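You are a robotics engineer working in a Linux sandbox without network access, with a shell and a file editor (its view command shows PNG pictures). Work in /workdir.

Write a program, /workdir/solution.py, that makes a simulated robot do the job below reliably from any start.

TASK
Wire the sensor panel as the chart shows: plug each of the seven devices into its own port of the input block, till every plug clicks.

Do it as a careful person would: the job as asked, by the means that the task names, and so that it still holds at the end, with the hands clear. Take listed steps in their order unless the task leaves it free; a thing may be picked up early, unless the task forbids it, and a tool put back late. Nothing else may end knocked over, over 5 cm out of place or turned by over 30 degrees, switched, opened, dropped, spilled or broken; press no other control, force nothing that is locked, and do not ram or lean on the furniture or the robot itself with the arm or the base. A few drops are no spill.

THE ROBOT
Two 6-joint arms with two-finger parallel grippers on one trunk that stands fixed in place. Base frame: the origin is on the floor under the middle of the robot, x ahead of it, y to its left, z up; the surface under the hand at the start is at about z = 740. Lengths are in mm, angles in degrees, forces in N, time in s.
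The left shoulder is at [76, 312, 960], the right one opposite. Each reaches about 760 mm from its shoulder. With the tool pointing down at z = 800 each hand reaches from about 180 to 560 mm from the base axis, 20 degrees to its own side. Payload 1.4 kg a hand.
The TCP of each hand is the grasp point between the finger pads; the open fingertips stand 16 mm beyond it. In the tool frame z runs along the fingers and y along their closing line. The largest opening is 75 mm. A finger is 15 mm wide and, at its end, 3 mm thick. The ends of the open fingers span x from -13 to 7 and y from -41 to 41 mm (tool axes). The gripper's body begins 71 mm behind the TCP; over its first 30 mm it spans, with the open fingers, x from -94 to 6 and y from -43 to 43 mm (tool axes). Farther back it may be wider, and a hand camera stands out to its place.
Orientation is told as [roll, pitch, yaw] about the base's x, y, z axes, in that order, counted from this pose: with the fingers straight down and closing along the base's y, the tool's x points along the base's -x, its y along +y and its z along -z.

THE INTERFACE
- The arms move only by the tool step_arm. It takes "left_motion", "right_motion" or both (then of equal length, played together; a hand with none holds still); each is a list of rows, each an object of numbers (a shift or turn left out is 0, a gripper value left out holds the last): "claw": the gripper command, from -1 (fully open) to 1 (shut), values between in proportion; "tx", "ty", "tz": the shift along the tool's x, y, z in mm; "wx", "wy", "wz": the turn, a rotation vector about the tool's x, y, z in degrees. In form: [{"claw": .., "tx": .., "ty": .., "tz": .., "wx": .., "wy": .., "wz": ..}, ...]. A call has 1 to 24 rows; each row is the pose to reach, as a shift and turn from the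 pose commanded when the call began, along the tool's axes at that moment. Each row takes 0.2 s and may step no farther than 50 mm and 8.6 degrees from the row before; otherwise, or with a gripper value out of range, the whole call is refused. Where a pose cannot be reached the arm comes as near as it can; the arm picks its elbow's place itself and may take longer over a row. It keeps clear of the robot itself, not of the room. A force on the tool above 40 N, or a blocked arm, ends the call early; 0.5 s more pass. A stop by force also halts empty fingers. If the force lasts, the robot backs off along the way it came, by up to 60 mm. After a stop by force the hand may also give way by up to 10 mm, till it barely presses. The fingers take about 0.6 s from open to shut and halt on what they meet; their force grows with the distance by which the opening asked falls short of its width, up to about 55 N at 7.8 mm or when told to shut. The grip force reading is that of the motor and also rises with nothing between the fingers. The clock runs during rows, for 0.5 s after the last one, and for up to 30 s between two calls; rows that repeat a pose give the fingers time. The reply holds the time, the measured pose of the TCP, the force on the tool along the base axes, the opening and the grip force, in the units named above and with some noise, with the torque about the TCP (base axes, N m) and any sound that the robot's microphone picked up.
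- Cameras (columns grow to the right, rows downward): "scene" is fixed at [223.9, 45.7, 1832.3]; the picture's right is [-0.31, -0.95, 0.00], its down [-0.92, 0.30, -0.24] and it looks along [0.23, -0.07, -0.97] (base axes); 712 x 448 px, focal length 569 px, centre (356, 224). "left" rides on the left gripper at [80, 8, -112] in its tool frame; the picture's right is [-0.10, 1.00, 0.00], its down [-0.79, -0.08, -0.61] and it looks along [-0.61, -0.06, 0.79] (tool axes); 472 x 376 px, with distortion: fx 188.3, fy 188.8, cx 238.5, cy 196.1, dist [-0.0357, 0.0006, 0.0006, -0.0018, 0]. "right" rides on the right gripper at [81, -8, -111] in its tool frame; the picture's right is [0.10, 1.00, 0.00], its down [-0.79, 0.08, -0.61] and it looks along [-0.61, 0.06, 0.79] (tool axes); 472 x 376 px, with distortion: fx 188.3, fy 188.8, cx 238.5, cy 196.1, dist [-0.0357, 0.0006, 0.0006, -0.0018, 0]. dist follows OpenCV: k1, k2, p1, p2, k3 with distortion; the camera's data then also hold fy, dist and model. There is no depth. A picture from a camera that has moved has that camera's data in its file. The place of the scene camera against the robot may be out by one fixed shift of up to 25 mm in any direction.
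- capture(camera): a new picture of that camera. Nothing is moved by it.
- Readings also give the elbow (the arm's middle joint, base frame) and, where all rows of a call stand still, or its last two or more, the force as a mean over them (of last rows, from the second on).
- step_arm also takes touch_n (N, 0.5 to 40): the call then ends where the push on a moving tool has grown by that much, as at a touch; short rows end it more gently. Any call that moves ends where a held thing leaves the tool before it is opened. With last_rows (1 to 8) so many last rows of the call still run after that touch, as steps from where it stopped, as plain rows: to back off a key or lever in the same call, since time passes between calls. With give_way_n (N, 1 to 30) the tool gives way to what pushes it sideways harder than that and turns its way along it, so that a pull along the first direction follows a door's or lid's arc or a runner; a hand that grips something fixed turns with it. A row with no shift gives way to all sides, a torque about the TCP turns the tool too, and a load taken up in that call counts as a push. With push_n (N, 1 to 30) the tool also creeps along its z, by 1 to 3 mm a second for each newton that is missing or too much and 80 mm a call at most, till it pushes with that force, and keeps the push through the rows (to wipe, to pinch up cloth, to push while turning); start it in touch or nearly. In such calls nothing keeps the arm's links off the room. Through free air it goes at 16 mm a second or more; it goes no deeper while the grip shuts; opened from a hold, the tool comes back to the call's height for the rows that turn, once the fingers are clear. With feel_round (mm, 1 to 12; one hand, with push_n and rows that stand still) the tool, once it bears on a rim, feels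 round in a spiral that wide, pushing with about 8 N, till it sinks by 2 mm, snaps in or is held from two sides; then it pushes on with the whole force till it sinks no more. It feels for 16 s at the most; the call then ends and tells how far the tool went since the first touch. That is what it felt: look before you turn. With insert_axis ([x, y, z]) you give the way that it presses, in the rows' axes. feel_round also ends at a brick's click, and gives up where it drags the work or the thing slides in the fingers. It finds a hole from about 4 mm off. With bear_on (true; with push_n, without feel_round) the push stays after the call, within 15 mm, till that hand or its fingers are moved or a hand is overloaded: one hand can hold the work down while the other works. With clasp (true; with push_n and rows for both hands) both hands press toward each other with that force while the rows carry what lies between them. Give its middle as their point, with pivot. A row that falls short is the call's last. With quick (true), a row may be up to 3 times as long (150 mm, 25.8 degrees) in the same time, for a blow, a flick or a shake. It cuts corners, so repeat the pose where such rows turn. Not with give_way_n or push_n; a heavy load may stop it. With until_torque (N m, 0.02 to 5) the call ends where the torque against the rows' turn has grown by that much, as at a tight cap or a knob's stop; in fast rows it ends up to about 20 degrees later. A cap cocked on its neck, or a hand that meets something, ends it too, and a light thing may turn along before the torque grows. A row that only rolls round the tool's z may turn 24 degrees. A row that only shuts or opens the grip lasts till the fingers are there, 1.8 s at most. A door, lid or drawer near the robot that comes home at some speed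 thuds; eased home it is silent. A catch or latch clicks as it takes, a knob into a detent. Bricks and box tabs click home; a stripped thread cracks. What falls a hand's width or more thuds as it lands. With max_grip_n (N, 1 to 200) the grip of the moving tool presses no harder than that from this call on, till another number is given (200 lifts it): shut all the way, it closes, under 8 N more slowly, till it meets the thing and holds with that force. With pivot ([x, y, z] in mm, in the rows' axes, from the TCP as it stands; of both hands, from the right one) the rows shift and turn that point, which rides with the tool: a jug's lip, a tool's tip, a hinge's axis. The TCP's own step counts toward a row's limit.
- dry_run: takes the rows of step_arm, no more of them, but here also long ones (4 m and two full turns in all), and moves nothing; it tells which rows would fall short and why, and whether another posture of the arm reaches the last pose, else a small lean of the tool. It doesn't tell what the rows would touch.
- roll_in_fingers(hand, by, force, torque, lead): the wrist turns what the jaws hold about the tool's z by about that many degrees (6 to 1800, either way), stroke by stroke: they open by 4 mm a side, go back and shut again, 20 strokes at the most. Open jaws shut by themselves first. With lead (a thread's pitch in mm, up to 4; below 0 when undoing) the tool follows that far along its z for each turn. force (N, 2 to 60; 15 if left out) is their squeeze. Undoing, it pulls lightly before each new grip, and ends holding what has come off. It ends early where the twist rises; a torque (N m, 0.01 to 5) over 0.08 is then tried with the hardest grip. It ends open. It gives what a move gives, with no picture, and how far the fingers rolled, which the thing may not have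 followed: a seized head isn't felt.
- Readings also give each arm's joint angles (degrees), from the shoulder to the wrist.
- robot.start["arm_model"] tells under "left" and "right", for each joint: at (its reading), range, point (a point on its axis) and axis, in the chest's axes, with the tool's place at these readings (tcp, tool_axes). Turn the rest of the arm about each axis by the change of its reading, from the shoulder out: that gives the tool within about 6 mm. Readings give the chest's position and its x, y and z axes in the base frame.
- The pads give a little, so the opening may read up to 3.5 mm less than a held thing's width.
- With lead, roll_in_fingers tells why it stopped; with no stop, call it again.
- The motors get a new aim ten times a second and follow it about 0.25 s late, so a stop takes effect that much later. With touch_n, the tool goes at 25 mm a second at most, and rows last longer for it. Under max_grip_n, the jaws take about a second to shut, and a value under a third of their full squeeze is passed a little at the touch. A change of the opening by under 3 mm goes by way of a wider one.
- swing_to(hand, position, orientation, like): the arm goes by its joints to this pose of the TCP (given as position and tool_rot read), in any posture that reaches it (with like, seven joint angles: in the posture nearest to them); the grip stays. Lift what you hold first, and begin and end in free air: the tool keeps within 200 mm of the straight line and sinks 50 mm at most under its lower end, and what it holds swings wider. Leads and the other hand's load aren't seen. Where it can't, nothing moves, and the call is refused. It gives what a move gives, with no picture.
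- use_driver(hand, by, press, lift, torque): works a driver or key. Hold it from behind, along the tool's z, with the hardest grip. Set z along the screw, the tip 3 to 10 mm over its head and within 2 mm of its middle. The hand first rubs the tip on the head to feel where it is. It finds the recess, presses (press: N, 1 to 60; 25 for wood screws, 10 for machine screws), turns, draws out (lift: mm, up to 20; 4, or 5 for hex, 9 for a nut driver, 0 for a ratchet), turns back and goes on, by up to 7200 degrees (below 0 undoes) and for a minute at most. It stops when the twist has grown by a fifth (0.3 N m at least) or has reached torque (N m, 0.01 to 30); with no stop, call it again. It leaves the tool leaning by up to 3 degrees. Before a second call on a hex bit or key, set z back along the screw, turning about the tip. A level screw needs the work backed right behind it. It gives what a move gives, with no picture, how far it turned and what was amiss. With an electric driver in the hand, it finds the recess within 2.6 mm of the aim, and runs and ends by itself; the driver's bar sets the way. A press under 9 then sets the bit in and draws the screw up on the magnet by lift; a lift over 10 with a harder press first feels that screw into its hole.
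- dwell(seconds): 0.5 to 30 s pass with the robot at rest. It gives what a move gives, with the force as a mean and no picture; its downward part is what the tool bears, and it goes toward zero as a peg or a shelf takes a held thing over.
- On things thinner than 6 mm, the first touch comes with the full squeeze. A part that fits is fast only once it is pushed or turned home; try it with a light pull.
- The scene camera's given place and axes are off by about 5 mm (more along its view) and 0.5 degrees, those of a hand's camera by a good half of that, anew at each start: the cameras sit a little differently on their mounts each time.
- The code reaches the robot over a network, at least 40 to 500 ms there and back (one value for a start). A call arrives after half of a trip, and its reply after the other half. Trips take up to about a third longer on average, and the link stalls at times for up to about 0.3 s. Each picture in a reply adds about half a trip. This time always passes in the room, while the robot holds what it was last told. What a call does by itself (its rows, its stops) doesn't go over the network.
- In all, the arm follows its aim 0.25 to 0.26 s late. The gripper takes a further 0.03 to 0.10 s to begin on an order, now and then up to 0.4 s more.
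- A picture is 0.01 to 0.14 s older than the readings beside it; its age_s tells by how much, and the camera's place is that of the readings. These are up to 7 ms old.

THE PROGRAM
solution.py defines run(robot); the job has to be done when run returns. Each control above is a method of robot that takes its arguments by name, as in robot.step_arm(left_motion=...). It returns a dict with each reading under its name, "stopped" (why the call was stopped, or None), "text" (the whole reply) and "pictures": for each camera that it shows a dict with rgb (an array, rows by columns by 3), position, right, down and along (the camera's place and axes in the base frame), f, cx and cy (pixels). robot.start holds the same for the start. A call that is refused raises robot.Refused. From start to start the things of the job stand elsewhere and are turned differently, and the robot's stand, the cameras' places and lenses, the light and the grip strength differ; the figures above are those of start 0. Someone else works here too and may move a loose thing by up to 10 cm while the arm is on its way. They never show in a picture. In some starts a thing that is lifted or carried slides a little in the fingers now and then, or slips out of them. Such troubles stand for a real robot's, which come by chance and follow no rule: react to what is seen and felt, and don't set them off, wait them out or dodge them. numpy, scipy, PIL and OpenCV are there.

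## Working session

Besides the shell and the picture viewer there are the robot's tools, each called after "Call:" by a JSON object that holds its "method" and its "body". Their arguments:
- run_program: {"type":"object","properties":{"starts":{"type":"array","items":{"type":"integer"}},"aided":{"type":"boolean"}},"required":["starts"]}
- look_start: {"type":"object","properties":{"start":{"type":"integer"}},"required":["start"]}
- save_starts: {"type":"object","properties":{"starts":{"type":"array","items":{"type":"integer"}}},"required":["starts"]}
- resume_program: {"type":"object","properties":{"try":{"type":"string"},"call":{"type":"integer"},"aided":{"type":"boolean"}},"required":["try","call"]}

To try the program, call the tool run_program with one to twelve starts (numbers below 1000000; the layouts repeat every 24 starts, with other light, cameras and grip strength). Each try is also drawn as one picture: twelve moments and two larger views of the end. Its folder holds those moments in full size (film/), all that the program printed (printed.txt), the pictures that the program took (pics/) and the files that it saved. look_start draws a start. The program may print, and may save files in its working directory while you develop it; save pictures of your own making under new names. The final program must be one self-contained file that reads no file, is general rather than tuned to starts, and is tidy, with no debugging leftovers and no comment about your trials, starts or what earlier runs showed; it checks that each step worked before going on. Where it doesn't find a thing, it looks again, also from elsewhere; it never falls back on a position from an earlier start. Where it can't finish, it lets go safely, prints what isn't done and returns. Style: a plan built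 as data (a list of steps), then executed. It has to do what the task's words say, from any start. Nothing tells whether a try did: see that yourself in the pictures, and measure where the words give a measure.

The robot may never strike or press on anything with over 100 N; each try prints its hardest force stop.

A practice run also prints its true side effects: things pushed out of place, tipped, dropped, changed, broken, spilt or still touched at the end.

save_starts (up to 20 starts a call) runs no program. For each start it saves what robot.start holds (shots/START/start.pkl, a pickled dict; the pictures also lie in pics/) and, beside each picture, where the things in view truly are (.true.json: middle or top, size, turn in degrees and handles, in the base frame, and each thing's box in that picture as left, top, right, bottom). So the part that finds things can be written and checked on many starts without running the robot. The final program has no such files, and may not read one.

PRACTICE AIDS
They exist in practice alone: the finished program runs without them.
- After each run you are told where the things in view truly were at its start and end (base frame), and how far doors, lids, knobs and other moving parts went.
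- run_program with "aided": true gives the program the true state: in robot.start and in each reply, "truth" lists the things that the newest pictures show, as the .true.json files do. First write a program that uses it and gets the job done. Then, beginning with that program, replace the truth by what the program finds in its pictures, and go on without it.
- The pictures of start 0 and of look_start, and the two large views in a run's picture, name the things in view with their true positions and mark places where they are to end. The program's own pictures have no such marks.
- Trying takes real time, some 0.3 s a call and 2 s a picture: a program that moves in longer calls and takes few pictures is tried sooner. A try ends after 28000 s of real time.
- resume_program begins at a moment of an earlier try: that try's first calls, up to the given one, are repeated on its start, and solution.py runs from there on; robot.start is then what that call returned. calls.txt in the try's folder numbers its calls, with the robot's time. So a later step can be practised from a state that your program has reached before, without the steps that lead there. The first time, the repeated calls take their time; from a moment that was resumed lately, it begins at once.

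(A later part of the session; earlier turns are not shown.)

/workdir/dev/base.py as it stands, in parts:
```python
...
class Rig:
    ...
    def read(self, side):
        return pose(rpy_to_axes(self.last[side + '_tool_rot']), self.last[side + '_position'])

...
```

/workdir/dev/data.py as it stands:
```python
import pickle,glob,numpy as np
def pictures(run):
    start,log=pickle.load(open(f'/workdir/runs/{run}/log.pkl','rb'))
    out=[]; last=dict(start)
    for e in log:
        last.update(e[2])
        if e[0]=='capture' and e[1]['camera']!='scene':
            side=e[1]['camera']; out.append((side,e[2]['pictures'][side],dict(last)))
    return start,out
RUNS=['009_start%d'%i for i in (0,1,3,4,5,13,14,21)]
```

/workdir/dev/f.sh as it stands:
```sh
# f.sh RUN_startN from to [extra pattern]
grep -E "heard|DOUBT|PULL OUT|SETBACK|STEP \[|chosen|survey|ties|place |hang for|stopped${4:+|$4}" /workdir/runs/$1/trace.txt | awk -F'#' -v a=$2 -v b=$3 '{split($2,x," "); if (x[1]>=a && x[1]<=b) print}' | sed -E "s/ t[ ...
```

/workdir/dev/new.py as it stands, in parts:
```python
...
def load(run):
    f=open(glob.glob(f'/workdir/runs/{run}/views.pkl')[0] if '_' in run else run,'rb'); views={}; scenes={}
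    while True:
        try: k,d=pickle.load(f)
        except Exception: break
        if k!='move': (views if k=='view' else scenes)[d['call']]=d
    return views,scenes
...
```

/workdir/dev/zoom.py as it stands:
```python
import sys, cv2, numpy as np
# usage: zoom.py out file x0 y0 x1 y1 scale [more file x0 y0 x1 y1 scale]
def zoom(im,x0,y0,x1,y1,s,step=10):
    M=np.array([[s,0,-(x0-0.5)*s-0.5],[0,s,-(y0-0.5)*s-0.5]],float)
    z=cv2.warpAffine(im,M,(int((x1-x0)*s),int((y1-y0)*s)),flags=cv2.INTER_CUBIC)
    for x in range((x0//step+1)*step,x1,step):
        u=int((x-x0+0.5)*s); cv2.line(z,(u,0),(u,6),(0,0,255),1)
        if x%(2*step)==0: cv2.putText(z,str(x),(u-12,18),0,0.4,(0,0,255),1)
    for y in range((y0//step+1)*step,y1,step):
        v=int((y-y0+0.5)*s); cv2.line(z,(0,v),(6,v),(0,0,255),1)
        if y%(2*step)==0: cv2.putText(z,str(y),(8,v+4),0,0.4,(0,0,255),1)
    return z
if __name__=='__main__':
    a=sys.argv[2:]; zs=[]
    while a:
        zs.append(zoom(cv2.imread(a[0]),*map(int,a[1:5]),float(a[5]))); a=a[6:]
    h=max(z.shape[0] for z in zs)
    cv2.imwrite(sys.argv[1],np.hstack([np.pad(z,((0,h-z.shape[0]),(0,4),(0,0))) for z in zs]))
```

Call:
{"method": "run_program", "body": {"starts": [48,49,50,51,52,53,54,55,56,57,58,59]}}

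```text
start 48: the program ran to its end; ended at 2050 s after 870 calls; force stops 0; side effects: none; picture: runs/033_start48/film.png
truly, at the start (base frame, mm): green lead middle [553.0, 335.0, 745.0]; green plug middle [620.0, 264.0, 748.0], turned 32.0 degrees; green plug middle [583.0, 245.0, 748.0], turned 35.0 degrees; yellow lead middle [538.0, 366.0, 743.0]; yellow plug middle [521.0, 271.0, 748.0], turned -25.0 degrees; yellow plug middle [481.0, 288.0, 748.0], turned -20.0 degrees; yellow lead middle [357.0, 300.0, 743.0]; yellow plug middle [360.0, 204.0, 748.0], turned -9.0 degrees; yellow plug middle [319.0, 212.0, 748.0], turned -9.0 degrees; yellow lead middle [308.0, 400.0, 743.0]; yellow plug middle [344.0, 311.0, 748.0], turned 9.0 degrees; yellow plug middle [302.0, 304.0, 748.0], turned 12.0 degrees; black lead middle [589.0, -269.0, 743.0]; black plug middle [599.0, -173.0, 748.0], turned 9.0 degrees; black plug middle [557.0, -178.0, 748.0], turned 9.0 degrees; yellow lead middle [491.0, -307.0, 743.0]
truly, at the end (base frame, mm): green lead middle [547.0, 125.0, 805.0]; green plug middle [548.0, 56.0, 792.0], turned -58.0 degrees; green plug middle [547.0, 163.0, 792.0], turned 178.0 degrees; yellow lead middle [424.0, 120.0, 831.0]; yellow plug middle [403.0, 163.0, 793.0], turned 19.0 degrees; yellow plug middle [403.0, 56.0, 792.0], turned 128.0 degrees; yellow lead middle [440.0, 87.0, 828.0]; yellow plug middle [499.0, 56.0, 792.0], turned 9.0 degrees; yellow plug middle [450.0, 163.0, 792.0], turned -171.0 degrees; yellow lead middle [504.0, 94.0, 812.0]; yellow plug middle [450.0, 57.0, 792.0], turned -43.0 degrees; yellow plug middle [499.0, 163.0, 792.0], turned 132.0 degrees; black lead middle [573.0, -47.0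, 839.0]; black plug middle [547.0, -93.0, 792.0], turned 69.0 degrees; black plug middle [548.0, 14.0, 792.0], turned 147.0 degrees; yellow lead middle [509.0, -44.0, 827.0]
SUPPLY to port 24 V: the plug has moved in the fingers.
SUPPLY to port 24 V: the plug is not in the fingers.
SUPPLY to port 24 V: a finger stands on something.
SUPPLY to port 24 V: a finger stands on something.
SUPPLY to port 24 V: a finger stands on something.
SUPPLY to port 24 V: a finger stands on something.
NEST to port 6: no plug can be taken.
NEST to port 6: no plug can be taken.
All fourteen plugs have clicked.

start 49: the program ran to its end; ended at 2292 s after 936 calls; force stops 0; side effects: none; picture: runs/033_start49/film.png
truly, at the start (base frame, mm): green lead middle [622.0, 382.0, 748.0]; green plug middle [630.0, 297.0, 748.0], turned -158.0 degrees; green plug middle [605.0, 287.0, 748.0], turned 160.0 degrees; yellow lead middle [504.0, 354.0, 743.0]; yellow plug middle [514.0, 257.0, 748.0], turned -1.0 degrees; yellow plug middle [473.0, 264.0, 748.0], turned -6.0 degrees; yellow lead middle [303.0, 200.0, 760.0]; yellow plug middle [343.0, 131.0, 748.0], turned 20.0 degrees; yellow plug middle [303.0, 119.0, 748.0], turned 20.0 degrees; yellow lead middle [358.0, 319.0, 743.0]; yellow plug middle [367.0, 223.0, 748.0], turned -5.0 degrees; yellow plug middle [325.0, 228.0, 748.0], turned -5.0 degrees; black lead middle [590.0, -404.0, 743.0]; black plug middle [608.0, -309.0, 748.0], turned 4.0 degrees; black plug middle [566.0, -310.0, 748.0], turned 4.0 degrees; yellow lead middle [488.0, -337.0, 743.0]
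truly, at the end (base frame, mm): green lead middle [584.0, 59.0, 841.0]; green plug middle [547.0, 6.0, 792.0], turned -58.0 degrees; green plug middle [547.0, 113.0, 792.0], turned -5.0 degrees; yellow lead middle [504.0, 55.0, 838.0]; yellow plug middle [499.0, 113.0, 792.0], turned 136.0 degrees; yellow plug middle [451.0, 6.0, 792.0], turned 128.0 degrees; yellow lead middle [402.0, 35.0, 868.0]; yellow plug middle [403.0, 112.0, 793.0], turned -168.0 degrees; yellow plug middle [403.0, 6.0, 792.0], turned 125.0 degrees; yellow lead middle [509.0, 60.0, 822.0]; yellow plug middle [451.0, 113.0, 792.0], turned -167.0 degrees; yellow plug middle [499.0, 6.0, 792.0], turned 129.0 degrees; black lead middle [586.0, -86.0, 837.0]; black plug middle [547.0, -143.0, 792.0], turned 43.0 degrees; black plug middle [547.0, -36.0, 792.0], turned 124.0 degrees; yellow lead middle [440.0, -71.0, 819.0]
NETWORK to port NET: the grip is not fit for a socket.
VACUUM to port 2: the plug has moved in the fingers.
BIN C to port 5: a finger stands on something.
BIN C to port 5: the grip is not fit for a socket.
BIN C to port 5: no plug can be taken.
BIN C to port 5: no plug can be taken.
BIN C to port 5: no plug can be taken.
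BIN C to port 5: no plug can be taken.
BIN C to port 5: no plug can be taken.
BIN C to port 5: no plug can be taken.
All fourteen plugs have clicked.

start 50: the program ran to its end; ended at 1203 s after 580 calls; force stops 0; side effects: none; picture: runs/033_start50/film.png
truly, at the start (base frame, mm): green lead middle [563.0, 294.0, 744.0]; green plug middle [618.0, 213.0, 748.0], turned 23.0 degrees; green plug middle [577.0, 200.0, 748.0], turned 21.0 degrees; yellow lead middle [505.0, 322.0, 745.0]; yellow plug middle [531.0, 229.0, 748.0], turned 7.0 degrees; yellow plug middle [489.0, 228.0, 748.0], turned 5.0 degrees; yellow lead middle [311.0, 211.0, 743.0]; yellow plug middle [339.0, 119.0, 748.0], turned 6.0 degrees; yellow plug middle [297.0, 116.0, 748.0], turned 6.0 degrees; yellow lead middle [371.0, 297.0, 743.0]; yellow plug middle [425.0, 217.0, 748.0], turned 23.0 degrees; yellow plug middle [385.0, 202.0, 748.0], turned 23.0 degrees; black lead middle [640.0, -349.0, 743.0]; black plug middle [631.0, -253.0, 748.0], turned 20.0 degrees; black plug middle [591.0, -266.0, 748.0], turned 20.0 degrees; yellow lead middle [491.0, -376.0, 743.0]
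truly, at the end (base frame, mm): green lead middle [543.0, 70.0, 806.0]; green plug middle [547.0, 113.0, 792.0], turned -178.0 degrees; green plug middle [546.0, 7.0, 792.0], turned 80.0 degrees; yellow lead middle [479.0, 79.0, 821.0]; yellow plug middle [499.0, 113.0, 792.0], turned -39.0 degrees; yellow plug middle [450.0, 7.0, 792.0], turned 131.0 degrees; yellow lead middle [440.0, 38.0, 828.0]; yellow plug middle [498.0, 6.0, 792.0], turned 28.0 degrees; yellow plug middle [450.0, 113.0, 792.0], turned -169.0 degrees; yellow lead middle [436.0, 62.0, 853.0]; yellow plug middle [402.0, 113.0, 792.0], turned -135.0 degrees; yellow plug middle [402.0, 7.0, 792.0], turned 130.0 degrees; black lead middle [586.0, -92.0, 824.0]; black plug middle [548.0, -143.0, 792.0], turned 42.0 degrees; black plug middle [546.0, -36.0, 792.0], turned -127.0 degrees; yellow lead middle [473.0, -75.0, 843.0]
SUPPLY to port 24 V: the grip is not fit for a socket.
All fourteen plugs have clicked.

start 51: the program ran to its end; ended at 1645 s after 653 calls; force stops 0; side effects: none; picture: runs/033_start51/film.png
truly, at the start (base frame, mm): green lead middle [605.0, 287.0, 743.0]; green plug middle [603.0, 190.0, 748.0], turned -12.0 degrees; green plug middle [562.0, 201.0, 748.0], turned -12.0 degrees; yellow lead middle [487.0, 368.0, 743.0]; yellow plug middle [522.0, 278.0, 748.0], turned 11.0 degrees; yellow plug middle [481.0, 271.0, 748.0], turned 11.0 degrees; yellow lead middle [362.0, 233.0, 743.0]; yellow plug middle [359.0, 151.0, 748.0], turned 9.0 degrees; yellow plug middle [318.0, 145.0, 748.0], turned 10.0 degrees; yellow lead middle [312.0, 374.0, 743.0]; yellow plug middle [353.0, 286.0, 748.0], turned 14.0 degrees; yellow plug middle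 [312.0, 277.0, 748.0], turned 14.0 degrees; black lead middle [617.0, -352.0, 743.0]; black plug middle [617.0, -256.0, 748.0], turned 15.0 degrees; black plug middle [576.0, -265.0, 748.0], turned 15.0 degrees; yellow lead middle [491.0, -357.0, 743.0]
truly, at the end (base frame, mm): green lead middle [556.0, 81.0, 824.0]; green plug middle [548.0, 6.0, 792.0], turned 9.0 degrees; green plug middle [547.0, 113.0, 792.0], turned -172.0 degrees; yellow lead middle [500.0, 52.0, 807.0]; yellow plug middle [450.0, 113.0, 792.0], turned -170.0 degrees; yellow plug middle [500.0, 6.0, 792.0], turned 127.0 degrees; yellow lead middle [423.0, 65.0, 825.0]; yellow plug middle [404.0, 5.0, 792.0], turned -2.0 degrees; yellow plug middle [403.0, 113.0, 792.0], turned -169.0 degrees; yellow lead middle [489.0, 82.0, 835.0]; yellow plug middle [499.0, 113.0, 792.0], turned 137.0 degrees; yellow plug middle [451.0, 6.0, 792.0], turned -168.0 degrees; black lead middle [551.0, -111.0, 813.0]; black plug middle [547.0, -36.0, 792.0], turned -98.0 degrees; black plug middle [547.0, -143.0, 792.0], turned 37.0 degrees; yellow lead middle [474.0, -62.0, 810.0]
BIN C to port 5: the plug does not go in.
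All fourteen plugs have clicked.

start 52: the program ran to its end; ended at 1453 s after 637 calls; force stops 0; side effects: none; picture: runs/033_start52/film.png
truly, at the start (base frame, mm): green lead middle [522.0, 220.0, 743.0]; green plug middle [575.0, 139.0, 748.0], turned 23.0 degrees; green plug middle [535.0, 124.0, 748.0], turned 23.0 degrees; yellow lead middle [450.0, 239.0, 743.0]; yellow plug middle [477.0, 147.0, 748.0], turned 6.0 degrees; yellow plug middle [435.0, 144.0, 748.0], turned 6.0 degrees; yellow lead middle [360.0, 206.0, 743.0]; yellow plug middle [380.0, 111.0, 748.0], turned 1.0 degrees; yellow plug middle [338.0, 112.0, 748.0], turned 1.0 degrees; yellow lead middle [253.0, 223.0, 743.0]; yellow plug middle [271.0, 128.0, 748.0], turned 0.0 degrees; yellow plug middle [229.0, 129.0, 748.0], turned 0.0 degrees; black lead middle [575.0, -422.0, 743.0]; black plug middle [550.0, -329.0, 748.0], turned 30.0 degrees; black plug middle [513.0, -348.0, 748.0], turned 30.0 degrees; yellow lead middle [441.0, -457.0, 743.0]
truly, at the end (base frame, mm): green lead middle [537.0, -44.0, 839.0]; green plug middle [498.0, 12.0, 792.0], turned 176.0 degrees; green plug middle [498.0, -94.0, 792.0], turned 122.0 degrees; yellow lead middle [454.0, -56.0, 844.0]; yellow plug middle [449.0, 13.0, 792.0], turned 137.0 degrees; yellow plug middle [400.0, -94.0, 792.0], turned 122.0 degrees; yellow lead middle [349.0, -40.0, 818.0]; yellow plug middle [353.0, 13.0, 792.0], turned 107.0 degrees; yellow plug middle [353.0, -94.0, 792.0], turned 46.0 degrees; yellow lead middle [456.0, -46.0, 812.0]; yellow plug middle [401.0, 13.0, 792.0], turned -167.0 degrees; yellow plug middle [450.0, -94.0, 792.0], turned 135.0 degrees; black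 lead middle [505.0, -214.0, 812.0]; black plug middle [497.0, -136.0, 792.0], turned -76.0 degrees; black plug middle [497.0, -243.0, 792.0], turned 36.0 degrees; yellow lead middle [424.0, -179.0, 837.0]
VACUUM to port 2: the grip is not fit for a socket.
BIN C to port 5: the plug has moved in the fingers.
All fourteen plugs have clicked.

start 53: the program ran to its end; ended at 1503 s after 701 calls; force stops 0; side effects: none; picture: runs/033_start53/film.png
truly, at the start (base frame, mm): green lead middle [621.0, 361.0, 743.0]; green plug middle [631.0, 265.0, 748.0], turned -4.0 degrees; green plug middle [590.0, 269.0, 748.0], turned -4.0 degrees; yellow lead middle [476.0, 293.0, 743.0]; yellow plug middle [514.0, 204.0, 748.0], turned 13.0 degrees; yellow plug middle [473.0, 197.0, 748.0], turned 13.0 degrees; yellow lead middle [407.0, 327.0, 743.0]; yellow plug middle [428.0, 233.0, 748.0], turned 2.0 degrees; yellow plug middle [386.0, 233.0, 748.0], turned 2.0 degrees; yellow lead middle [345.0, 191.0, 743.0]; yellow plug middle [352.0, 95.0, 748.0], turned -6.0 degrees; yellow plug middle [310.0, 101.0, 748.0], turned -6.0 degrees; black lead middle [543.0, -357.0, 744.0]; black plug middle [610.0, -290.0, 748.0], turned -31.0 degrees; black plug middle [576.0, -265.0, 748.0], turned -29.0 degrees; yellow lead middle [490.0, -357.0, 745.0]
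truly, at the end (base frame, mm): green lead middle [590.0, 57.0, 815.0]; green plug middle [548.0, 5.0, 792.0], turned -36.0 degrees; green plug middle [547.0, 113.0, 792.0], turned 164.0 degrees; yellow lead middle [504.0, 52.0, 811.0]; yellow plug middle [451.0, 6.0, 792.0], turned -51.0 degrees; yellow plug middle [499.0, 113.0, 792.0], turned 136.0 degrees; yellow lead middle [507.0, 54.0, 812.0]; yellow plug middle [451.0, 113.0, 792.0], turned -169.0 degrees; yellow plug middle [499.0, 6.0, 792.0], turned 127.0 degrees; yellow lead middle [454.0, -108.0, 822.0]; yellow plug middle [499.0, -143.0, 792.0], turned -76.0 degrees; yellow plug middle [402.0, -37.0, 792.0], turned 115.0 degrees; black lead middle [547.0, -78.0, 878.0]; black plug middle [547.0, -143.0, 792.0], turned 131.0 degrees; black plug middle [547.0, -36.0, 792.0], turned -165.0 degrees; yellow lead middle [408.0, 76.0, 824.0]
SUPPLY to port 24 V: the plug has moved in the fingers.
BIN C to port 5: no plug can be taken.
BIN C to port 5: no plug can be taken.
NEST to port 6: the grip is not fit for a socket.
All fourteen plugs have clicked.

start 54: the program ran to its end; ended at 1258 s after 566 calls; force stops 0; side effects: none; picture: runs/033_start54/film.png
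truly, at the start (base frame, mm): green lead middle [565.0, 366.0, 743.0]; green plug middle [614.0, 283.0, 748.0], turned 20.0 degrees; green plug middle [574.0, 270.0, 748.0], turned 20.0 degrees; yellow lead middle [492.0, 335.0, 743.0]; yellow plug middle [511.0, 240.0, 748.0], turned 1.0 degrees; yellow plug middle [469.0, 241.0, 748.0], turned 1.0 degrees; yellow lead middle [403.0, 326.0, 743.0]; yellow plug middle [428.0, 233.0, 748.0], turned 5.0 degrees; yellow plug middle [386.0, 231.0, 748.0], turned 5.0 degrees; yellow lead middle [301.0, 280.0, 743.0]; yellow plug middle [335.0, 190.0, 748.0], turned 11.0 degrees; yellow plug middle [294.0, 184.0, 748.0], turned 11.0 degrees; black lead middle [602.0, -372.0, 743.0]; black plug middle [645.0, -285.0, 748.0], turned -12.0 degrees; black plug middle [604.0, -275.0, 748.0], turned -12.0 degrees; yellow lead middle [484.0, -330.0, 743.0]
truly, at the end (base frame, mm): green lead middle [582.0, 62.0, 828.0]; green plug middle [547.0, 113.0, 792.0], turned 176.0 degrees; green plug middle [547.0, 6.0, 792.0], turned 95.0 degrees; yellow lead middle [441.0, 54.0, 838.0]; yellow plug middle [402.0, 113.0, 792.0], turned -170.0 degrees; yellow plug middle [403.0, 6.0, 792.0], turned 127.0 degrees; yellow lead middle [510.0, 63.0, 828.0]; yellow plug middle [451.0, 113.0, 792.0], turned -167.0 degrees; yellow plug middle [498.0, 6.0, 792.0], turned 137.0 degrees; yellow lead middle [489.0, 77.0, 835.0]; yellow plug middle [499.0, 113.0, 792.0], turned 137.0 degrees; yellow plug middle [451.0, 6.0, 792.0], turned 122.0 degrees; black lead middle [553.0, -111.0, 818.0]; black plug middle [548.0, -36.0, 793.0], turned -123.0 degrees; black plug middle [547.0, -143.0, 792.0], turned 41.0 degrees; yellow lead middle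 [509.0, -98.0, 833.0]
All fourteen plugs have clicked.

start 55: the program ran to its end; ended at 1185 s after 569 calls; force stops 0; side effects: none; picture: runs/033_start55/film.png
truly, at the start (base frame, mm): green lead middle [586.0, 391.0, 743.0]; green plug middle [627.0, 304.0, 748.0], turned 17.0 degrees; green plug middle [587.0, 293.0, 748.0], turned 13.0 degrees; yellow lead middle [518.0, 362.0, 743.0]; yellow plug middle [539.0, 267.0, 748.0], turned 3.0 degrees; yellow plug middle [497.0, 268.0, 748.0], turned 1.0 degrees; yellow lead middle [416.0, 406.0, 743.0]; yellow plug middle [433.0, 311.0, 748.0], turned 0.0 degrees; yellow plug middle [391.0, 313.0, 748.0], turned 0.0 degrees; yellow lead middle [293.0, 322.0, 743.0]; yellow plug middle [323.0, 230.0, 748.0], turned 7.0 degrees; yellow plug middle [281.0, 226.0, 748.0], turned 7.0 degrees; black lead middle [559.0, -253.0, 743.0]; black plug middle [628.0, -185.0, 748.0], turned -31.0 degrees; black plug middle [592.0, -163.0, 748.0], turned -31.0 degrees; yellow lead middle [491.0, -334.0, 743.0]
truly, at the end (base frame, mm): green lead middle [586.0, 106.0, 840.0]; green plug middle [547.0, 163.0, 792.0], turned -172.0 degrees; green plug middle [547.0, 56.0, 792.0], turned 145.0 degrees; yellow lead middle [506.0, 99.0, 838.0]; yellow plug middle [499.0, 162.0, 792.0], turned 136.0 degrees; yellow plug middle [451.0, 56.0, 792.0], turned 128.0 degrees; yellow lead middle [443.0, 105.0, 834.0]; yellow plug middle [403.0, 163.0, 792.0], turned -170.0 degrees; yellow plug middle [403.0, 56.0, 792.0], turned 138.0 degrees; yellow lead middle [505.0, 106.0, 815.0]; yellow plug middle [451.0, 163.0, 792.0], turned -169.0 degrees; yellow plug middle [498.0, 56.0, 792.0], turned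 130.0 degrees; black lead middle [577.0, -45.0, 836.0]; black plug middle [547.0, -93.0, 792.0], turned 55.0 degrees; black plug middle [548.0, 14.0, 792.0], turned -177.0 degrees; yellow lead middle [509.0, -39.0, 821.0]
All fourteen plugs have clicked.

start 56: the program ran to its end; ended at 1956 s after 779 calls; force stops 0; side effects: none; picture: runs/033_start56/film.png
truly, at the start (base frame, mm): green lead middle [623.0, 395.0, 743.0]; green plug middle [638.0, 300.0, 748.0], turned -1.0 degrees; green plug middle [596.0, 303.0, 748.0], turned -1.0 degrees; yellow lead middle [545.0, 370.0, 743.0]; yellow plug middle [541.0, 274.0, 748.0], turned -13.0 degrees; yellow plug middle [500.0, 284.0, 748.0], turned -13.0 degrees; yellow lead middle [306.0, 270.0, 743.0]; yellow plug middle [353.0, 185.0, 748.0], turned 18.0 degrees; yellow plug middle [313.0, 173.0, 748.0], turned 18.0 degrees; yellow lead middle [292.0, 384.0, 743.0]; yellow plug middle [348.0, 304.0, 748.0], turned 24.0 degrees; yellow plug middle [309.0, 289.0, 748.0], turned 21.0 degrees; black lead middle [689.0, -315.0, 743.0]; black plug middle [668.0, -221.0, 748.0], turned 27.0 degrees; black plug middle [630.0, -238.0, 748.0], turned 27.0 degrees; yellow lead middle [491.0, -307.0, 743.0]
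truly, at the end (base frame, mm): green lead middle [552.0, 132.0, 815.0]; green plug middle [547.0, 56.0, 792.0], turned 5.0 degrees; green plug middle [546.0, 163.0, 792.0], turned -171.0 degrees; yellow lead middle [488.0, 127.0, 823.0]; yellow plug middle [499.0, 56.0, 792.0], turned -28.0 degrees; yellow plug middle [451.0, 163.0, 792.0], turned -170.0 degrees; yellow lead middle [483.0, 130.0, 831.0]; yellow plug middle [451.0, 56.0, 792.0], turned 13.0 degrees; yellow plug middle [499.0, 163.0, 792.0], turned 134.0 degrees; yellow lead middle [442.0, 107.0, 840.0]; yellow plug middle [403.0, 56.0, 792.0], turned -42.0 degrees; yellow plug middle [403.0, 163.0, 792.0], turned -108.0 degrees; black lead middle [586.0, -23.0, 854.0]; black plug middle [547.0, -93.0, 792.0], turned 106.0 degrees; black plug middle [548.0, 14.0, 792.0], turned -145.0 degrees; yellow lead middle [436.0, -24.0, 827.0]
SUPPLY to port 24 V: the grip is not fit for a socket.
SUPPLY to port 24 V: the plug has moved in the fingers.
VACUUM to port 2: the plug does not go in.
BIN A to port 3: a finger stands on something.
BIN C to port 5: the lead has slipped out of the fingers.
All fourteen plugs have clicked.

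start 57: the program ran to its end; ended at 1261 s after 607 calls; force stops 0; side effects: none; picture: runs/033_start57/film.png
truly, at the start (base frame, mm): green lead middle [595.0, 346.0, 743.0]; green plug middle [611.0, 251.0, 748.0], turned -1.0 degrees; green plug middle [570.0, 254.0, 748.0], turned -1.0 degrees; yellow lead middle [507.0, 307.0, 743.0]; yellow plug middle [516.0, 211.0, 748.0], turned -5.0 degrees; yellow plug middle [474.0, 216.0, 748.0], turned -5.0 degrees; yellow lead middle [348.0, 233.0, 743.0]; yellow plug middle [343.0, 148.0, 748.0], turned 5.0 degrees; yellow plug middle [301.0, 146.0, 748.0], turned 5.0 degrees; yellow lead middle [337.0, 379.0, 743.0]; yellow plug middle [339.0, 283.0, 748.0], turned -9.0 degrees; yellow plug middle [298.0, 291.0, 748.0], turned -9.0 degrees; black lead middle [555.0, -333.0, 744.0]; black plug middle [618.0, -261.0, 748.0], turned -28.0 degrees; black plug middle [582.0, -240.0, 748.0], turned -25.0 degrees; yellow lead middle [493.0, -357.0, 745.0]
truly, at the end (base frame, mm): green lead middle [567.0, 76.0, 829.0]; green plug middle [547.0, 6.0, 792.0], turned -20.0 degrees; green plug middle [547.0, 113.0, 792.0], turned 175.0 degrees; yellow lead middle [443.0, 55.0, 835.0]; yellow plug middle [403.0, 6.0, 792.0], turned -40.0 degrees; yellow plug middle [403.0, 113.0, 792.0], turned -170.0 degrees; yellow lead middle [460.0, 32.0, 809.0]; yellow plug middle [451.0, 113.0, 792.0], turned -171.0 degrees; yellow plug middle [499.0, 6.0, 792.0], turned 152.0 degrees; yellow lead middle [492.0, 76.0, 829.0]; yellow plug middle [499.0, 113.0, 792.0], turned 137.0 degrees; yellow plug middle [451.0, 6.0, 792.0], turned 129.0 degrees; black lead middle [551.0, -109.0, 809.0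]; black plug middle [547.0, -36.0, 792.0], turned -65.0 degrees; black plug middle [547.0, -143.0, 792.0], turned 49.0 degrees; yellow lead middle [510.0, -91.0, 823.0]
BIN B to port 1: the grip is not fit for a socket.
BIN C to port 5: the plug is not where it was.
All fourteen plugs have clicked.

start 58: the program ran to its end; ended at 1499 s after 629 calls; force stops 0; side effects: none; picture: runs/033_start58/film.png
truly, at the start (base frame, mm): green lead middle [682.0, 439.0, 743.0]; green plug middle [663.0, 344.0, 748.0], turned -21.0 degrees; green plug middle [625.0, 361.0, 748.0], turned -21.0 degrees; yellow lead middle [494.0, 401.0, 743.0]; yellow plug middle [512.0, 306.0, 748.0], turned 0.0 degrees; yellow plug middle [470.0, 308.0, 748.0], turned 0.0 degrees; yellow lead middle [410.0, 440.0, 743.0]; yellow plug middle [428.0, 346.0, 748.0], turned 0.0 degrees; yellow plug middle [386.0, 347.0, 748.0], turned 0.0 degrees; yellow lead middle [347.0, 344.0, 743.0]; yellow plug middle [349.0, 248.0, 748.0], turned -9.0 degrees; yellow plug middle [308.0, 256.0, 748.0], turned -9.0 degrees; black lead middle [602.0, -257.0, 743.0]; black plug middle [599.0, -160.0, 748.0], turned 16.0 degrees; black plug middle [558.0, -170.0, 748.0], turned 16.0 degrees; yellow lead middle [491.0, -257.0, 743.0]
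truly, at the end (base frame, mm): green lead middle [584.0, 155.0, 842.0]; green plug middle [547.0, 213.0, 792.0], turned -171.0 degrees; green plug middle [547.0, 106.0, 792.0], turned 120.0 degrees; yellow lead middle [505.0, 152.0, 838.0]; yellow plug middle [499.0, 212.0, 792.0], turned 136.0 degrees; yellow plug middle [451.0, 107.0, 792.0], turned 134.0 degrees; yellow lead middle [437.0, 161.0, 851.0]; yellow plug middle [403.0, 213.0, 792.0], turned -169.0 degrees; yellow plug middle [403.0, 106.0, 792.0], turned 129.0 degrees; yellow lead middle [435.0, 143.0, 828.0]; yellow plug middle [498.0, 106.0, 792.0], turned -51.0 degrees; yellow plug middle [450.0, 213.0, 792.0], turned -170.0 degrees; black lead middle [550.0, -10.0, 806.0]; black plug middle [548.0, 63.0, 792.0], turned -57.0 degrees; black plug middle [548.0, -43.0, 792.0], turned 41.0 degrees; yellow lead middle [511.0, 7.0, 828.0]
NETWORK to port NET: the grip is not fit for a socket.
NEST to port 6: the grip is not fit for a socket.
All fourteen plugs have clicked.

start 59: the program ran to its end; ended at 1675 s after 694 calls; force stops 0; side effects: none; picture: runs/033_start59/film.png
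truly, at the start (base frame, mm): green lead middle [604.0, 364.0, 743.0]; green plug middle [630.0, 271.0, 748.0], turned 5.0 degrees; green plug middle [588.0, 269.0, 748.0], turned 5.0 degrees; yellow lead middle [525.0, 294.0, 743.0]; yellow plug middle [515.0, 198.0, 748.0], turned -17.0 degrees; yellow plug middle [475.0, 212.0, 748.0], turned -17.0 degrees; yellow lead middle [407.0, 327.0, 743.0]; yellow plug middle [428.0, 233.0, 748.0], turned 2.0 degrees; yellow plug middle [386.0, 233.0, 748.0], turned 2.0 degrees; yellow lead middle [296.0, 271.0, 743.0]; yellow plug middle [339.0, 184.0, 748.0], turned 16.0 degrees; yellow plug middle [298.0, 174.0, 748.0], turned 16.0 degrees; black lead middle [576.0, -399.0, 743.0]; black plug middle [616.0, -312.0, 748.0], turned -10.0 degrees; black plug middle [575.0, -303.0, 748.0], turned -10.0 degrees; yellow lead middle [491.0, -357.0, 743.0]
truly, at the end (base frame, mm): green lead middle [542.0, 70.0, 827.0]; green plug middle [548.0, 6.0, 792.0], turned 56.0 degrees; green plug middle [547.0, 113.0, 792.0], turned 171.0 degrees; yellow lead middle [504.0, 30.0, 831.0]; yellow plug middle [451.0, 6.0, 792.0], turned -110.0 degrees; yellow plug middle [499.0, 113.0, 792.0], turned 74.0 degrees; yellow lead middle [477.0, 41.0, 812.0]; yellow plug middle [499.0, 6.0, 792.0], turned -26.0 degrees; yellow plug middle [451.0, 113.0, 792.0], turned -170.0 degrees; yellow lead middle [442.0, 57.0, 836.0]; yellow plug middle [403.0, 113.0, 792.0], turned -170.0 degrees; yellow plug middle [403.0, 6.0, 792.0], turned 141.0 degrees; black lead middle [538.0, -103.0, 822.0]; black plug middle [547.0, -36.0, 792.0], turned -66.0 degrees; black plug middle [546.0, -142.0, 792.0], turned 50.0 degrees; yellow lead middle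 [507.0, -92.0, 822.0]
NETWORK to port NET: the plug is not in the fingers.
NETWORK to port NET: the grip is not fit for a socket.
BIN A to port 3: the plug does not go in.
All fourteen plugs have clicked.
```

```bash
cd /workdir && python3 dev/pair.py 033 | cut -c1-200; for d in runs/033_*; do echo $d $(grep -c "snap" $d/trace.txt) $(grep -c "pop" $d/trace.txt); done; python3 dev/sum.py 033 bad | cut -c1-220
```

```text
start48 at 2: 1 kept 0 kept unmoved since VACUUM 0 then 0 linked 0 at 6: 1
start49 at 2: 3 kept 2 kept unmoved since VACUUM 1 then 2 linked 0.71 at 6: 1
start50 at 2: 3 kept 2 kept unmoved since VACUUM 2 then 2 linked 0.79 at 6: 1
start51 at 2: 3 kept 2 kept unmoved since VACUUM 2 then 2 linked 0.94 at 6: 1
start52 at 2: 3 kept 2 kept unmoved since VACUUM 0 then 2 linked 0.85 at 6: 1
start53 at 2: 5 kept 4 kept unmoved since VACUUM 4 then 4 linked 0.83 at 6: 3
start54 at 2: 3 kept 2 kept unmoved since VACUUM 2 then 2 linked 0.65 at 6: 1
start55 at 2: 3 kept 2 kept unmoved since VACUUM 2 then 2 linked 0.73 at 6: 1
start56 at 2: 3 kept 2 kept unmoved since VACUUM 2 then 2 linked 0.86 at 6: 1
start57 at 2: 3 kept 2 kept unmoved since VACUUM 2 then 2 linked 0.82 at 6: 1
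start58 at 2: 3 kept 2 kept unmoved since VACUUM 2 then 2 linked 0.93 at 6: 1
start59 at 2: 3 kept 2 kept unmoved since VACUUM 2 then 2 linked 0.58 at 6: 1
runs/033_start48 15 1
runs/033_start49 17 3
runs/033_start50 14 0
runs/033_start51 14 0
runs/033_start52 14 0
runs/033_start53 14 0
runs/033_start54 14 0
runs/033_start55 14 0
runs/033_start56 14 0
runs/033_start57 14 0
runs/033_start58 14 0
runs/033_start59 14 0
== 033_start48 All fourteen plugs have clicked.
SUPPLY #111 g[59 -8 0 32] z3b36d-1s2 h14/1 !!#125 the plug has moved in the fingers
SUPPLY #140 g[59 0 0 32] z5b35d-1s7 h0/-4 !!#149 the plug is not in the fingers
24 V #205 g[63 0 0 32] z13!!#213 a finger stands on something
24 V #227 g[59 -8 0 32] z11!!#234 a finger stands on something
24 V #248 g[67 8 0 32] z11!!#256 a finger stands on something
24 V #269 g[59 -8 -10 32] z9!!#276 a finger stands on something
SUPPLY z52b36d-1s1 ^^h14/1 y35#307(5,-3,-2)^(0,0,-4)COK
1 #410 g[59 0 0 32] z2b33d2s-2 h17/-8 h17/-9 y-20#424(-2,1,-10)^(-2,1,-9)^^(-2,1,-10)^^(-1,0,-8)COK
3 #582 g[63 8 0 32] z3b34d3s0 h14/2 y-20#598(5,-1,0)^(0,1,-4)pCOK
NEST !!#698 no plug can be taken
NEST !!#717 no plug can be taken
left #739 g[59 0 0 32] z3b36d2s-1 h14/0 OK
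NEST #764 g[59 0 0 32] z3b36d1s2 h14/2 y75#781(3,-4,0)^(-3,0,-3)COK
   ok/setbacks [16, 8] calls 870
== 033_start49 All fourteen plugs have clicked.
NETWORK #33 g[100 15 0 20 34] z-3b35d-1s-1 h14/-2 !!#43 unfit
2 #328 g[63 0 -10 32] z-0b38d2s2 h14/1 !!#340 the plug has moved in the fingers
BIN C #474 g[85 0 180 32 34] z8!!#480 a finger stands on something
BIN C #492 g[85 0 180 32 34] z1b32d-2s0 h17/0 !!#501 unfit
5 !!#553 no plug can be taken
5 !!#577 no plug can be taken
BIN C z52b35d2s2 ^^h14/1 (2,0,-4)pCOK
5 !!#626 no plug can be taken
5 !!#650 no plug can be taken
5 !!#702 no plug can be taken
5 !!#726 no plug can be taken
5 #776 g[100 0 0 32 34] z9b39d4s-2 h14/2 y-20#790(4,0,0)^(3,1,-2)u61u53pppu52COK
NEST #835 g[59 0 0 32] z1b32d2s0 h14/0 y75#854(4,-4,0)^(-1,0,-3)COK
   ok/setbacks [17, 10] calls 936
== 033_start50 All fourteen plugs have clicked.
SUPPLY #104 g[85 -15 0 32 34] z1b35d-2s-1 h14/1 !!#113 unfit
SUPPLY #127 g[59 -8 -10 32] z1b36d-0s-3 h14/1 y20#144(-2,0,-5)pppu45pCOK
BIN B #207 g[63 0 0 32] z0b36d2s1 h14/0 y-20#225(0,0,-4)pCOK
BIN C #426 g[59 0 0 24] z0b34d2s2 h14/1 y-20#443(1,-1,-4)pCOK
   ok/setbacks [14, 1] calls 580
== 033_start51 All fourteen plugs have clicked.
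NET #71 g[68 0 -10 24] z2b36d4s0 h14/1 y-25#87(-1,0,-3)u62u55pCOK
SUPPLY #112 g[67 -8 -10 32] z0b34d0s-2 h14/3 y20#129(6,-2,-1)^(-2,0,-6)u61u52COK
BIN C #428 g[59 0 0 32] z1b35d2s1 h15/0 y-20#446(3,-2,-3)^(-1,0,-5)COK
5 #477 g[61 -8 0 32] z1b33d2s-4 h14/3 y-20#493(-4,2,-2)pppu20^^!!#513 the plug does not go in
5 #530 g[61 0 0 32] z0b33d7s-1 h14/0 y-35#544(0,0,-3)pCOK
   ok/setbacks [14, 1] calls 653
== 033_start52 All fourteen plugs have clicked.
BIN B #189 g[63 0 0 32] z1b35d2s3 h14/0 y-20#206(6,-3,0)^(-1,0,-6)u59u52COK
VACUUM #280 g[59 0 0 32] z2b33d2s2 h15/0 y20#296(0,0,-4)pCOK
2 #316 g[100 15 -20 32 34] z0b34d2s0 h14/-2 !!#325 unfit
BIN C #448 g[59 0 0 32] z1b34d2s5 h14/-1 !!#461 the plug has moved in the fingers
6 #587 g[62 0 0 32] z2b35d6s1 h14/1 y50#603(-1,0,-5)pCOK
   ok/setbacks [14, 2] calls 637
== 033_start53 All fourteen plugs have clicked.
SUPPLY #118 g[59 0 0 32] z1b34d2s-1 h14/0 !!#133 the plug has moved in the fingers
BIN C !!#445 no plug can be taken
BIN C !!#464 no plug can be taken
NEST #475 g[120 0 180 32 34] z0b32d-0s-1 h14/-1 !!#484 unfit
6 #534 g[61 0 0 32] z2b35d7s-3 h14/1 y25#549(5,3,1)^(-1,0,-3)COK
right #586 g[67 0 0 32] z2b36d4s2 h14/1 OK
   ok/setbacks [15, 4] calls 701
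== 033_start54 All fourteen plugs have clicked.
24 V #143 g[69 0 0 24] z4b32d4s3 h14/1 y25#159(-3,0,-5)u54pCOK
   ok/setbacks [14, 0] calls 566
== 033_start55 All fourteen plugs have clicked.
3 #371 g[57 0 0 32] z1b34d8s2 h14/1 y-20#386(4,-2,1)^(-2,1,-4)COK
BIN C #413 g[59 0 0 32] z2b33d2s0 h14/0 y-20#429(-2,0,-5)pCOK
   ok/setbacks [14, 0] calls 569
== 033_start56 All fourteen plugs have clicked.
SUPPLY #106 g[100 -15 0 24 34] z-1b36d-2s0 h14/-1 !!#117 unfit
SUPPLY #131 g[59 0 0 32] z3b30d2s-3 h14/4 h14/9 !!#144 the plug has moved in the fingers
BIN B #242 g[59 0 0 32] z-0b39d2s2 h14/0 y-20#260(1,0,-4)pCOK
1 #281 g[72 8 0 32] z-1b35d-0s-1 h14/0 y-15#295(6,-3,-1)^(2,0,-4)u60u48COK
2 #362 g[72 0 0 32] z3b34d2s1 h14/0 y15#380(-1,-4,-2)^(4,3,1)^(4,5,1)^(13,-4,2)^^!!#416 the plug does not go in
BIN A #474 g[63 0 0 32] z7!!#482 a finger stands on something
BIN C #576 g[63 0 0 24] z1b36d2s3 h14/0 y-20#592(-1,0,-4)u55pCOK
5 #616 g[72 0 0 32] z-1b34d2s1 h14/0 <STOP#626>!!#626 the lead has slipped out of the fingers
6 #718 g[64 0 0 32] z3b34d6s0 h14/0 y20#733(-1,0,-4)u57pppu47COK
   ok/setbacks [14, 5] calls 779
== 033_start57 All fourteen plugs have clicked.
BIN B #191 g[63 0 0 32] z0b32d2s2 h14/0 y-20#206(0,0,-5)pCOK
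1 #227 g[120 0 20 32 34] z-2b33d0s-1 h14/1 !!#236 unfit
BIN C #433 g[59 0 0 32] !!#435 the plug is not where it was
   ok/setbacks [14, 2] calls 607
== 033_start58 All fourteen plugs have clicked.
NETWORK #29 g[70 0 180 32 34] z-2b35d-3s-1 h17/1 !!#40 unfit
24 V #158 g[69 8 0 32] z3b33d2s-1 h14/-1 y25#175(13,4,-3)^(14,-5,-7)^(3,-1,-9)u67u57COK
BIN B #216 g[59 0 0 32] z0b35d2s0 h14/0 y-20#233(-1,0,-4)pCOK
BIN C #440 g[59 0 0 24] z0b35d2s2 h14/0 y-20#456(-1,0,-4)pCOK
NEST #511 g[85 0 180 32 34] z2b35d-2s0 h14/1 !!#521 unfit
   ok/setbacks [14, 2] calls 629
== 033_start59 All fourteen plugs have clicked.
NETWORK #33 g[59 8 10 32] z0b36d-0s1 h0/-5 !!#43 the plug is not in the fingers
NETWORK #56 g[59 8 10 32] z-2b40d0s1 h13/6 !!#66 unfit
BIN B #235 g[63 0 0 32] z1b35d2s2 h14/1 y-20#250(0,-1,-5)pCOK
BIN A #378 g[59 0 0 32] z1b37d2s0 h14/1 y-75#395(6,-7,-2)^(7,4,1)^(9,5,-1)^(6,-5,-1)^^!!#429 the plug does not go in
6 #630 g[72 0 0 32] z1b33d2s-2 h14/0 y20#647(6,-2,-1)^(0,0,-6)u57COK
   ok/setbacks [14, 3] calls 694
```

```bash
cd /workdir && cat tmp/v1.py | head -30; python3 tmp/v1.py 033; W=260 bash dev/f.sh 033_start49 465 800 choices
```

```text
exec(open('/workdir/dev/new.py').read())
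cv2.setNumThreads(1)
ims=[]
for d in sorted(glob.glob('/workdir/runs/'+sys.argv[1]+'*')):
    run=d.split('/')[-1]; views,scenes=load(run); out=[]
    for side in ('left','right'):
        sc=[s for s in scenes.values() if s['side']==side][-1]; vs=[mkview(views[k]) for k in sc['views']]; sg=1 if side=='left' else -1
        names=[s for s in SOCKETS if SOCKETS[s][1]*sg>0 and colour_of(s)=='yellow']; ends=[standing(s) for s in names]; L={}
        for n,p in zip(names,ends):
            e,_=trace_cable(vs,p,ends); L[n]={names[k]:round(float(v[0]),2) for k,v in e.items()}
        out.append(' '.join(f"{a}>{max(L[a],key=L[a].get) if L[a] else None}:{max(L[a].values(),default=0)}" for a in names))
        if side=='right':
            v=vs[-1] if len(sys.argv)<3 else vs[int(sys.argv[2])]; uv=v.project(np.array([0,-75,60.0])); im=bgr(v,2.5); x,y=(uv*2.5).astype(int); x=int(np.clip(x,230,im.shape[1]-230)); y=int(np.clip(y,190,im.shape[0]-190))
            im=im[y-190:y+190,x-230:x+230].copy(); cv2.putText(im,run[-2:],(5,25),0,0.9,(0,0,255),2); ims.append(im)
    print(run[-2:],*out,sep=' | ')
cv2.imwrite('/workdir/tmp/a.png',tile(ims,4))
48 | BIN A>None:0 BIN B>None:0 BIN C>None:0 1>None:0 3>None:0 5>3:0.72 | NEST>None:0 VACUUM>None:0 2>None:0 6>None:0
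49 | BIN A>None:0 BIN B>None:0 BIN C>None:0 1>None:0 3>None:0 5>None:0 | NEST>None:0 VACUUM>None:0 2>NEST:0.7 6>None:0
50 | BIN A>None:0 BIN B>None:0 BIN C>None:0 1>None:0 3>None:0 5>None:0 | NEST>None:0 VACUUM>None:0 2>None:0 6>None:0
51 | BIN A>1:0.79 BIN B>None:0 BIN C>None:0 1>None:0 3>None:0 5>None:0 | NEST>None:0 VACUUM>None:0 2>None:0 6>None:0
52 | BIN A>None:0 BIN B>None:0 BIN C>None:0 1>None:0 3>None:0 5>None:0 | NEST>None:0 VACUUM>None:0 2>None:0 6>None:0
53 | BIN A>BIN B:0.83 BIN B>BIN A:0.8 BIN C>None:0 1>None:0 3>None:0 5>BIN C:0.64 | NEST>None:0 VACUUM>None:0 2>VACUUM:0.29 6>None:0
54 | BIN A>None:0 BIN B>None:0 BIN C>None:0 1>None:0 3>None:0 5>None:0 | NEST>None:0 VACUUM>None:0 2>None:0 6>None:0
55 | BIN A>None:0 BIN B>None:0 BIN C>None:0 1>None:0 3>None:0 5>None:0 | NEST>None:0 VACUUM>None:0 2>NEST:0.6 6>None:0
56 | BIN A>None:0 BIN B>None:0 BIN C>None:0 1>None:0 3>None:0 5>None:0 | NEST>None:0 VACUUM>None:0 2>NEST:0.87 6>None:0
57 | BIN A>None:0 BIN B>None:0 BIN C>None:0 1>None:0 3>None:0 5>None:0 | NEST>None:0 VACUUM>None:0 2>None:0 6>None:0
58 | BIN A>None:0 BIN B>None:0 BIN C>None:0 1>None:0 3>None:0 5>None:0 | NEST>None:0 VACUUM>None:0 2>VACUUM:0.47 6>None:0
59 | BIN A>None:0 BIN B>None:0 BIN C>None:0 1>None:0 3>None:0 5>None:0 | NEST>None:0 VACUUM>None:0 2>None:0 6>None:0
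#474 survey [(0,y,0.68,-124,105,8,-62,0),(1,y,0.72,-156,88,8,-57,0)] {(0,1): 0.82,(1,0): 0.81}
#474 === STEP [BIN C]
#474 choices [(([-124, 105.]),([ 85, 0,180, 32, 34.]),15.1),(([-156, 88.]),([ 85, 0,180, 32, 34.]),15.1)]
#474 chosen [ 85. 0. 180. 32. 34.]
#480 SETBACK BIN C a finger stands on something
#492 survey [(0,y,0.68,-124,105,8,-62,0),(1,y,0.73,-156,88,8,-57,0)] {(0,1): 0.79,(1,0): 0.79}
#492 === STEP [BIN C]
#492 choices [(([-124, 105.]),([120, 0,180, 32, 34.]),20.1),(([-156, 88.]),([ 85, 0,180, 32, 34.]),15.1)]
#492 chosen [ 85. 0. 180. 32. 34.]
#501 SETBACK BIN C the grip is not fit for a socket
#501 best place cost 7.6
#501 place [-131. 262. 8.] -130 0
#515 survey [(0,y,0.76,-136,264,8,-135,0),(1,y,0.73,-106,215,8,-130,0)] {(0,1): 0.76,(1,0): 0.77}
#515 === STEP [BIN C]
#515 choices [(([-136, 264.]),([59, 0, 0,32.]),3.5),(([-106, 215.]),([63,-8, 0,32.]),2.8)]
#515 chosen [63. -8. 0. 32.]
#524 best place cost 4.2
#524 hang for [-67. 309. 8.] radius 250.0 give 0 [-25. -28. 123. 25. 60. -18.]
#538 left F [-1.1,-0.9,13.3] gap 14.4 [heard: snap]
#553 survey [] {}
#553 === STEP [5]
#553 ties []
#553 choices []
#553 SETBACK 5 no plug can be taken
#577 survey [] {}
#577 === STEP [5]
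#577 ties []
#577 choices []
#577 SETBACK 5 no plug can be taken
#590 survey [] {}
#590 DOUBT {BIN C} empty []
#590 === STEP [BIN C]
#590 PULL OUT BIN C
#598 left F [1.1,0.7,-4.1] gap 14.1 [heard: pop]
#600 best place cost 4.0
#600 hang for [-104. 306. 8.] radius 250.0 give 0 [-27. -33. 120. 42. 61. -24.]
#611 left F [-6.9,3.2,18.8] gap 14.1 [heard: snap]
#626 survey [] {}
#626 === STEP [5]
#626 ties []
#626 choices []
#626 SETBACK 5 no plug can be taken
#650 survey [] {}
#650 === STEP [5]
#650 ties []
#650 choices []
#650 SETBACK 5 no plug can be taken
#663 survey [] {}
#663 DOUBT {BIN C} empty []
#663 === STEP [BIN C]
#663 PULL OUT BIN C
#672 left F [0.8,-0.6,-7.6] gap 14.1 [heard: pop]
#675 best place cost 4.0
#675 hang for [-104. 306. 8.] radius 250.0 give 0 [-27. -33. 120. 42. 61. -24.]
#687 left F [-1.0,-0.1,16.0] gap 14.2 [heard: snap]
#702 survey [] {}
#702 === STEP [5]
#702 ties []
#702 choices []
#702 SETBACK 5 no plug can be taken
#726 survey [] {}
#726 === STEP [5]
#726 ties []
#726 choices []
#726 SETBACK 5 no plug can be taken
#739 survey [] {}
#739 DOUBT {BIN C} empty []
#739 === STEP [BIN C]
#739 PULL OUT BIN C
#748 left F [0.4,-0.2,-4.9] gap 14.3 [heard: pop]
#750 best place cost 4.0
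#750 hang for [-104. 306. 8.] radius 250.0 give 0 [-27. -33. 120. 43. 61. -24.]
#761 left F [-1.2,1.3,16.3] gap 14.3 [heard: snap]
#776 survey [(0,y,0.72,-120,176,16,119,-23)] {}
#776 === STEP [5]
#776 ties [(([-120, 176, 16.]),0.86)]
#776 choices [(([-120, 176.]),([100, 0, 0, 32, 34.]),12.8)]
#776 chosen [100. 0. 0. 32. 34.]
```

```bash
cd /workdir && cat dev/show.py dev/new.py dev/plan.py; python3 - <<'EOF'
exec(open('/workdir/dev/new.py').read())
views,scenes=load('033_start49')
for c in (553,577,626,702,776): print(c,scenes[c]['views'])
EOF
```

```text
# show.py run scale cols call...   (call may be sN for the survey ending at N)
exec(open('/workdir/dev/new.py').read())
run,s,cols=sys.argv[1],float(sys.argv[2]),int(sys.argv[3])
views,scenes=load(run); ims=[]
for a in sys.argv[4:]:
    sc=scenes[max(k for k in scenes if k<=int(a[1:]))] if a[0]=='s' else None
    for c in (sc['views'] if sc else [max(k for k in views if k<=int(a))]):
        v=mkview(views[c]); im=bgr(v,s)
        if im.mean()<70: im=np.clip(im*(70/im.mean()),0,255).astype(np.uint8)
        if sc:
            for i,p in enumerate(sc['plugs']):
                draw_plug(im,v,Plug(*p),s); cv2.putText(im,str(i),tuple((v.project(p[1]+8*p[2])*s).astype(int).tolist()),0,0.45,(255,255,255),1)
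            for P in sc['cables']: draw_path(im,v,P,s)
            for P in sc['arches'].values(): draw_path(im,v,P[::2],s,(255,255,0))
        im=im[:int(300*s)]
        cv2.putText(im,str(c),(4,16),0,0.55,(0,255,255),2); ims.append(im)
cv2.imwrite('/workdir/tmp/a.png',tile(ims,cols))
import glob,os,sys,pickle,time
sys.path.insert(0,'/workdir/dev')
for _f in sorted(glob.glob('/workdir/src/*.py')):
    exec(compile(open(_f).read(),_f,'exec'))
from data import *
from zoom import zoom
np.set_printoptions(precision=2,suppress=True,linewidth=200)
def tile(ims,cols):
    h=max(i.shape[0] for i in ims); w=max(i.shape[1] for i in ims)
    rows=(len(ims)+cols-1)//cols
    M=np.zeros((rows*h,cols*w,3),np.uint8)
    for k,i in enumerate(ims): M[(k//cols)*h:(k//cols)*h+i.shape[0],(k%cols)*w:(k%cols)*w+i.shape[1]]=i
    return M
def bgr(view,s=1):
    return cv2.resize(np.ascontiguousarray(view.rgb[:,:,::-1]).clip(0,255).astype(np.uint8),None,fx=s,fy=s,interpolation=cv2.INTER_CUBIC)
def overlay(view,M,T,s=2,without=()):
    im=bgr(view,s)
    idx,uv,n,off,found=M.match(view,T,2,without)
    for p,o,f in zip(uv,off,found):
        cv2.circle(im,tuple(((p+0.5)*s-0.5).round().astype(int)),1,(0,255,0) if f and abs(o)<0.8 else (0,0,255),-1)
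    return im
def reading_of(rep,side):
    return pose(Rotation.from_euler('xyz',rep[side+'_tool_rot'],degrees=True).as_matrix()@DOWN_POSE,rep[side+'_position'])
def load(run):
    f=open(glob.glob(f'/workdir/runs/{run}/views.pkl')[0] if '_' in run else run,'rb'); views={}; scenes={}
    while True:
        try: k,d=pickle.load(f)
        except Exception: break
        if k!='move': (views if k=='view' else scenes)[d['call']]=d
    return views,scenes
def mkview(d):
    T=d['told']
    v=View(dict(rgb=d['rgb'],f=d['focus'][0],fy=d['focus'][1],cx=d['centre'][0],cy=d['centre'][1],dist=d['dist'],right=T[:3,0],down=T[:3,1],along=T[:3,2],position=T[:3,3]))
    v.T=d['T']; v.blind=v.cover(hand_silhouette(d['gap']),2,d['mount']); v.table_level=d['level']; v.call=d['call']; v.locked=d['locked']
    return v
def mkarm(sc):
    a=Arm.__new__(Arm); vars(a).update(sc['arm']); a.chain=Chain.__new__(Chain); vars(a.chain).update(sc['chain']); return a
def draw_plug(im,v,p,s,col=(0,0,255)):
    toward=v.T[:3,3]-p.at(30); side=unit(np.cross(p.axis,toward))
    b=np.array([0,10.9,11,21.9,22,40,54]); r=plug_radius(b)
    P=np.vstack([p.at(b)+r[:,None]*side,(p.at(b)-r[:,None]*side)[::-1]])
    cv2.polylines(im,[np.round(((v.project(P)+.5)*s-.5)*8).astype(np.int32)],True,col,1,cv2.LINE_AA,3)
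def draw_path(im,v,P,s,col=(255,0,255)):
    for u in v.project(P): cv2.circle(im,tuple(np.round((u+.5)*s-.5).astype(int).tolist()),1,col,-1)
def note(*a): pass
def keep(*a): pass
# plan.py RUN cols side call... : each picture projected on the table
exec(open('/workdir/dev/new.py').read())
views,scenes=load(sys.argv[1]); ims=[]; cols=int(sys.argv[2]); s=0.8; sg=1 if sys.argv[3]=='l' else -1
for a in sys.argv[4:]:
    c=max(k for k in views if k<=int(a)); v=mkview(views[c])
    xs=np.arange(200,-300,-1/s); ys=(np.arange(470,-30,-1/s) if sg>0 else np.arange(30,-470,-1/s))
    X=grid(xs,ys,[5]).reshape(len(xs),len(ys),3); uv=v.project(X)
    im=np.ascontiguousarray((sample(v.rgb,uv)*(100/v.rgb.mean())*v.shows(uv)[...,None])[...,::-1].clip(0,255).astype(np.uint8))
    cv2.putText(im,str(c),(4,16),0,0.55,(0,255,255),2); ims.append(im)
cv2.imwrite('/workdir/tmp/a.png',tile(ims,cols))
553 [544, 546, 549, 551, 553]
577 [557, 559, 561, 564, 566, 568, 570, 573, 575, 577]
626 [617, 619, 622, 624, 626]
702 [693, 695, 698, 700, 702]
776 [767, 769, 772, 774, 776]
```

```bash
cd /workdir && python3 dev/show.py 033_start49 1.3 3 544 546 549 553 617 619 622 626 693 695 698 702
```

```text
(no output)
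```

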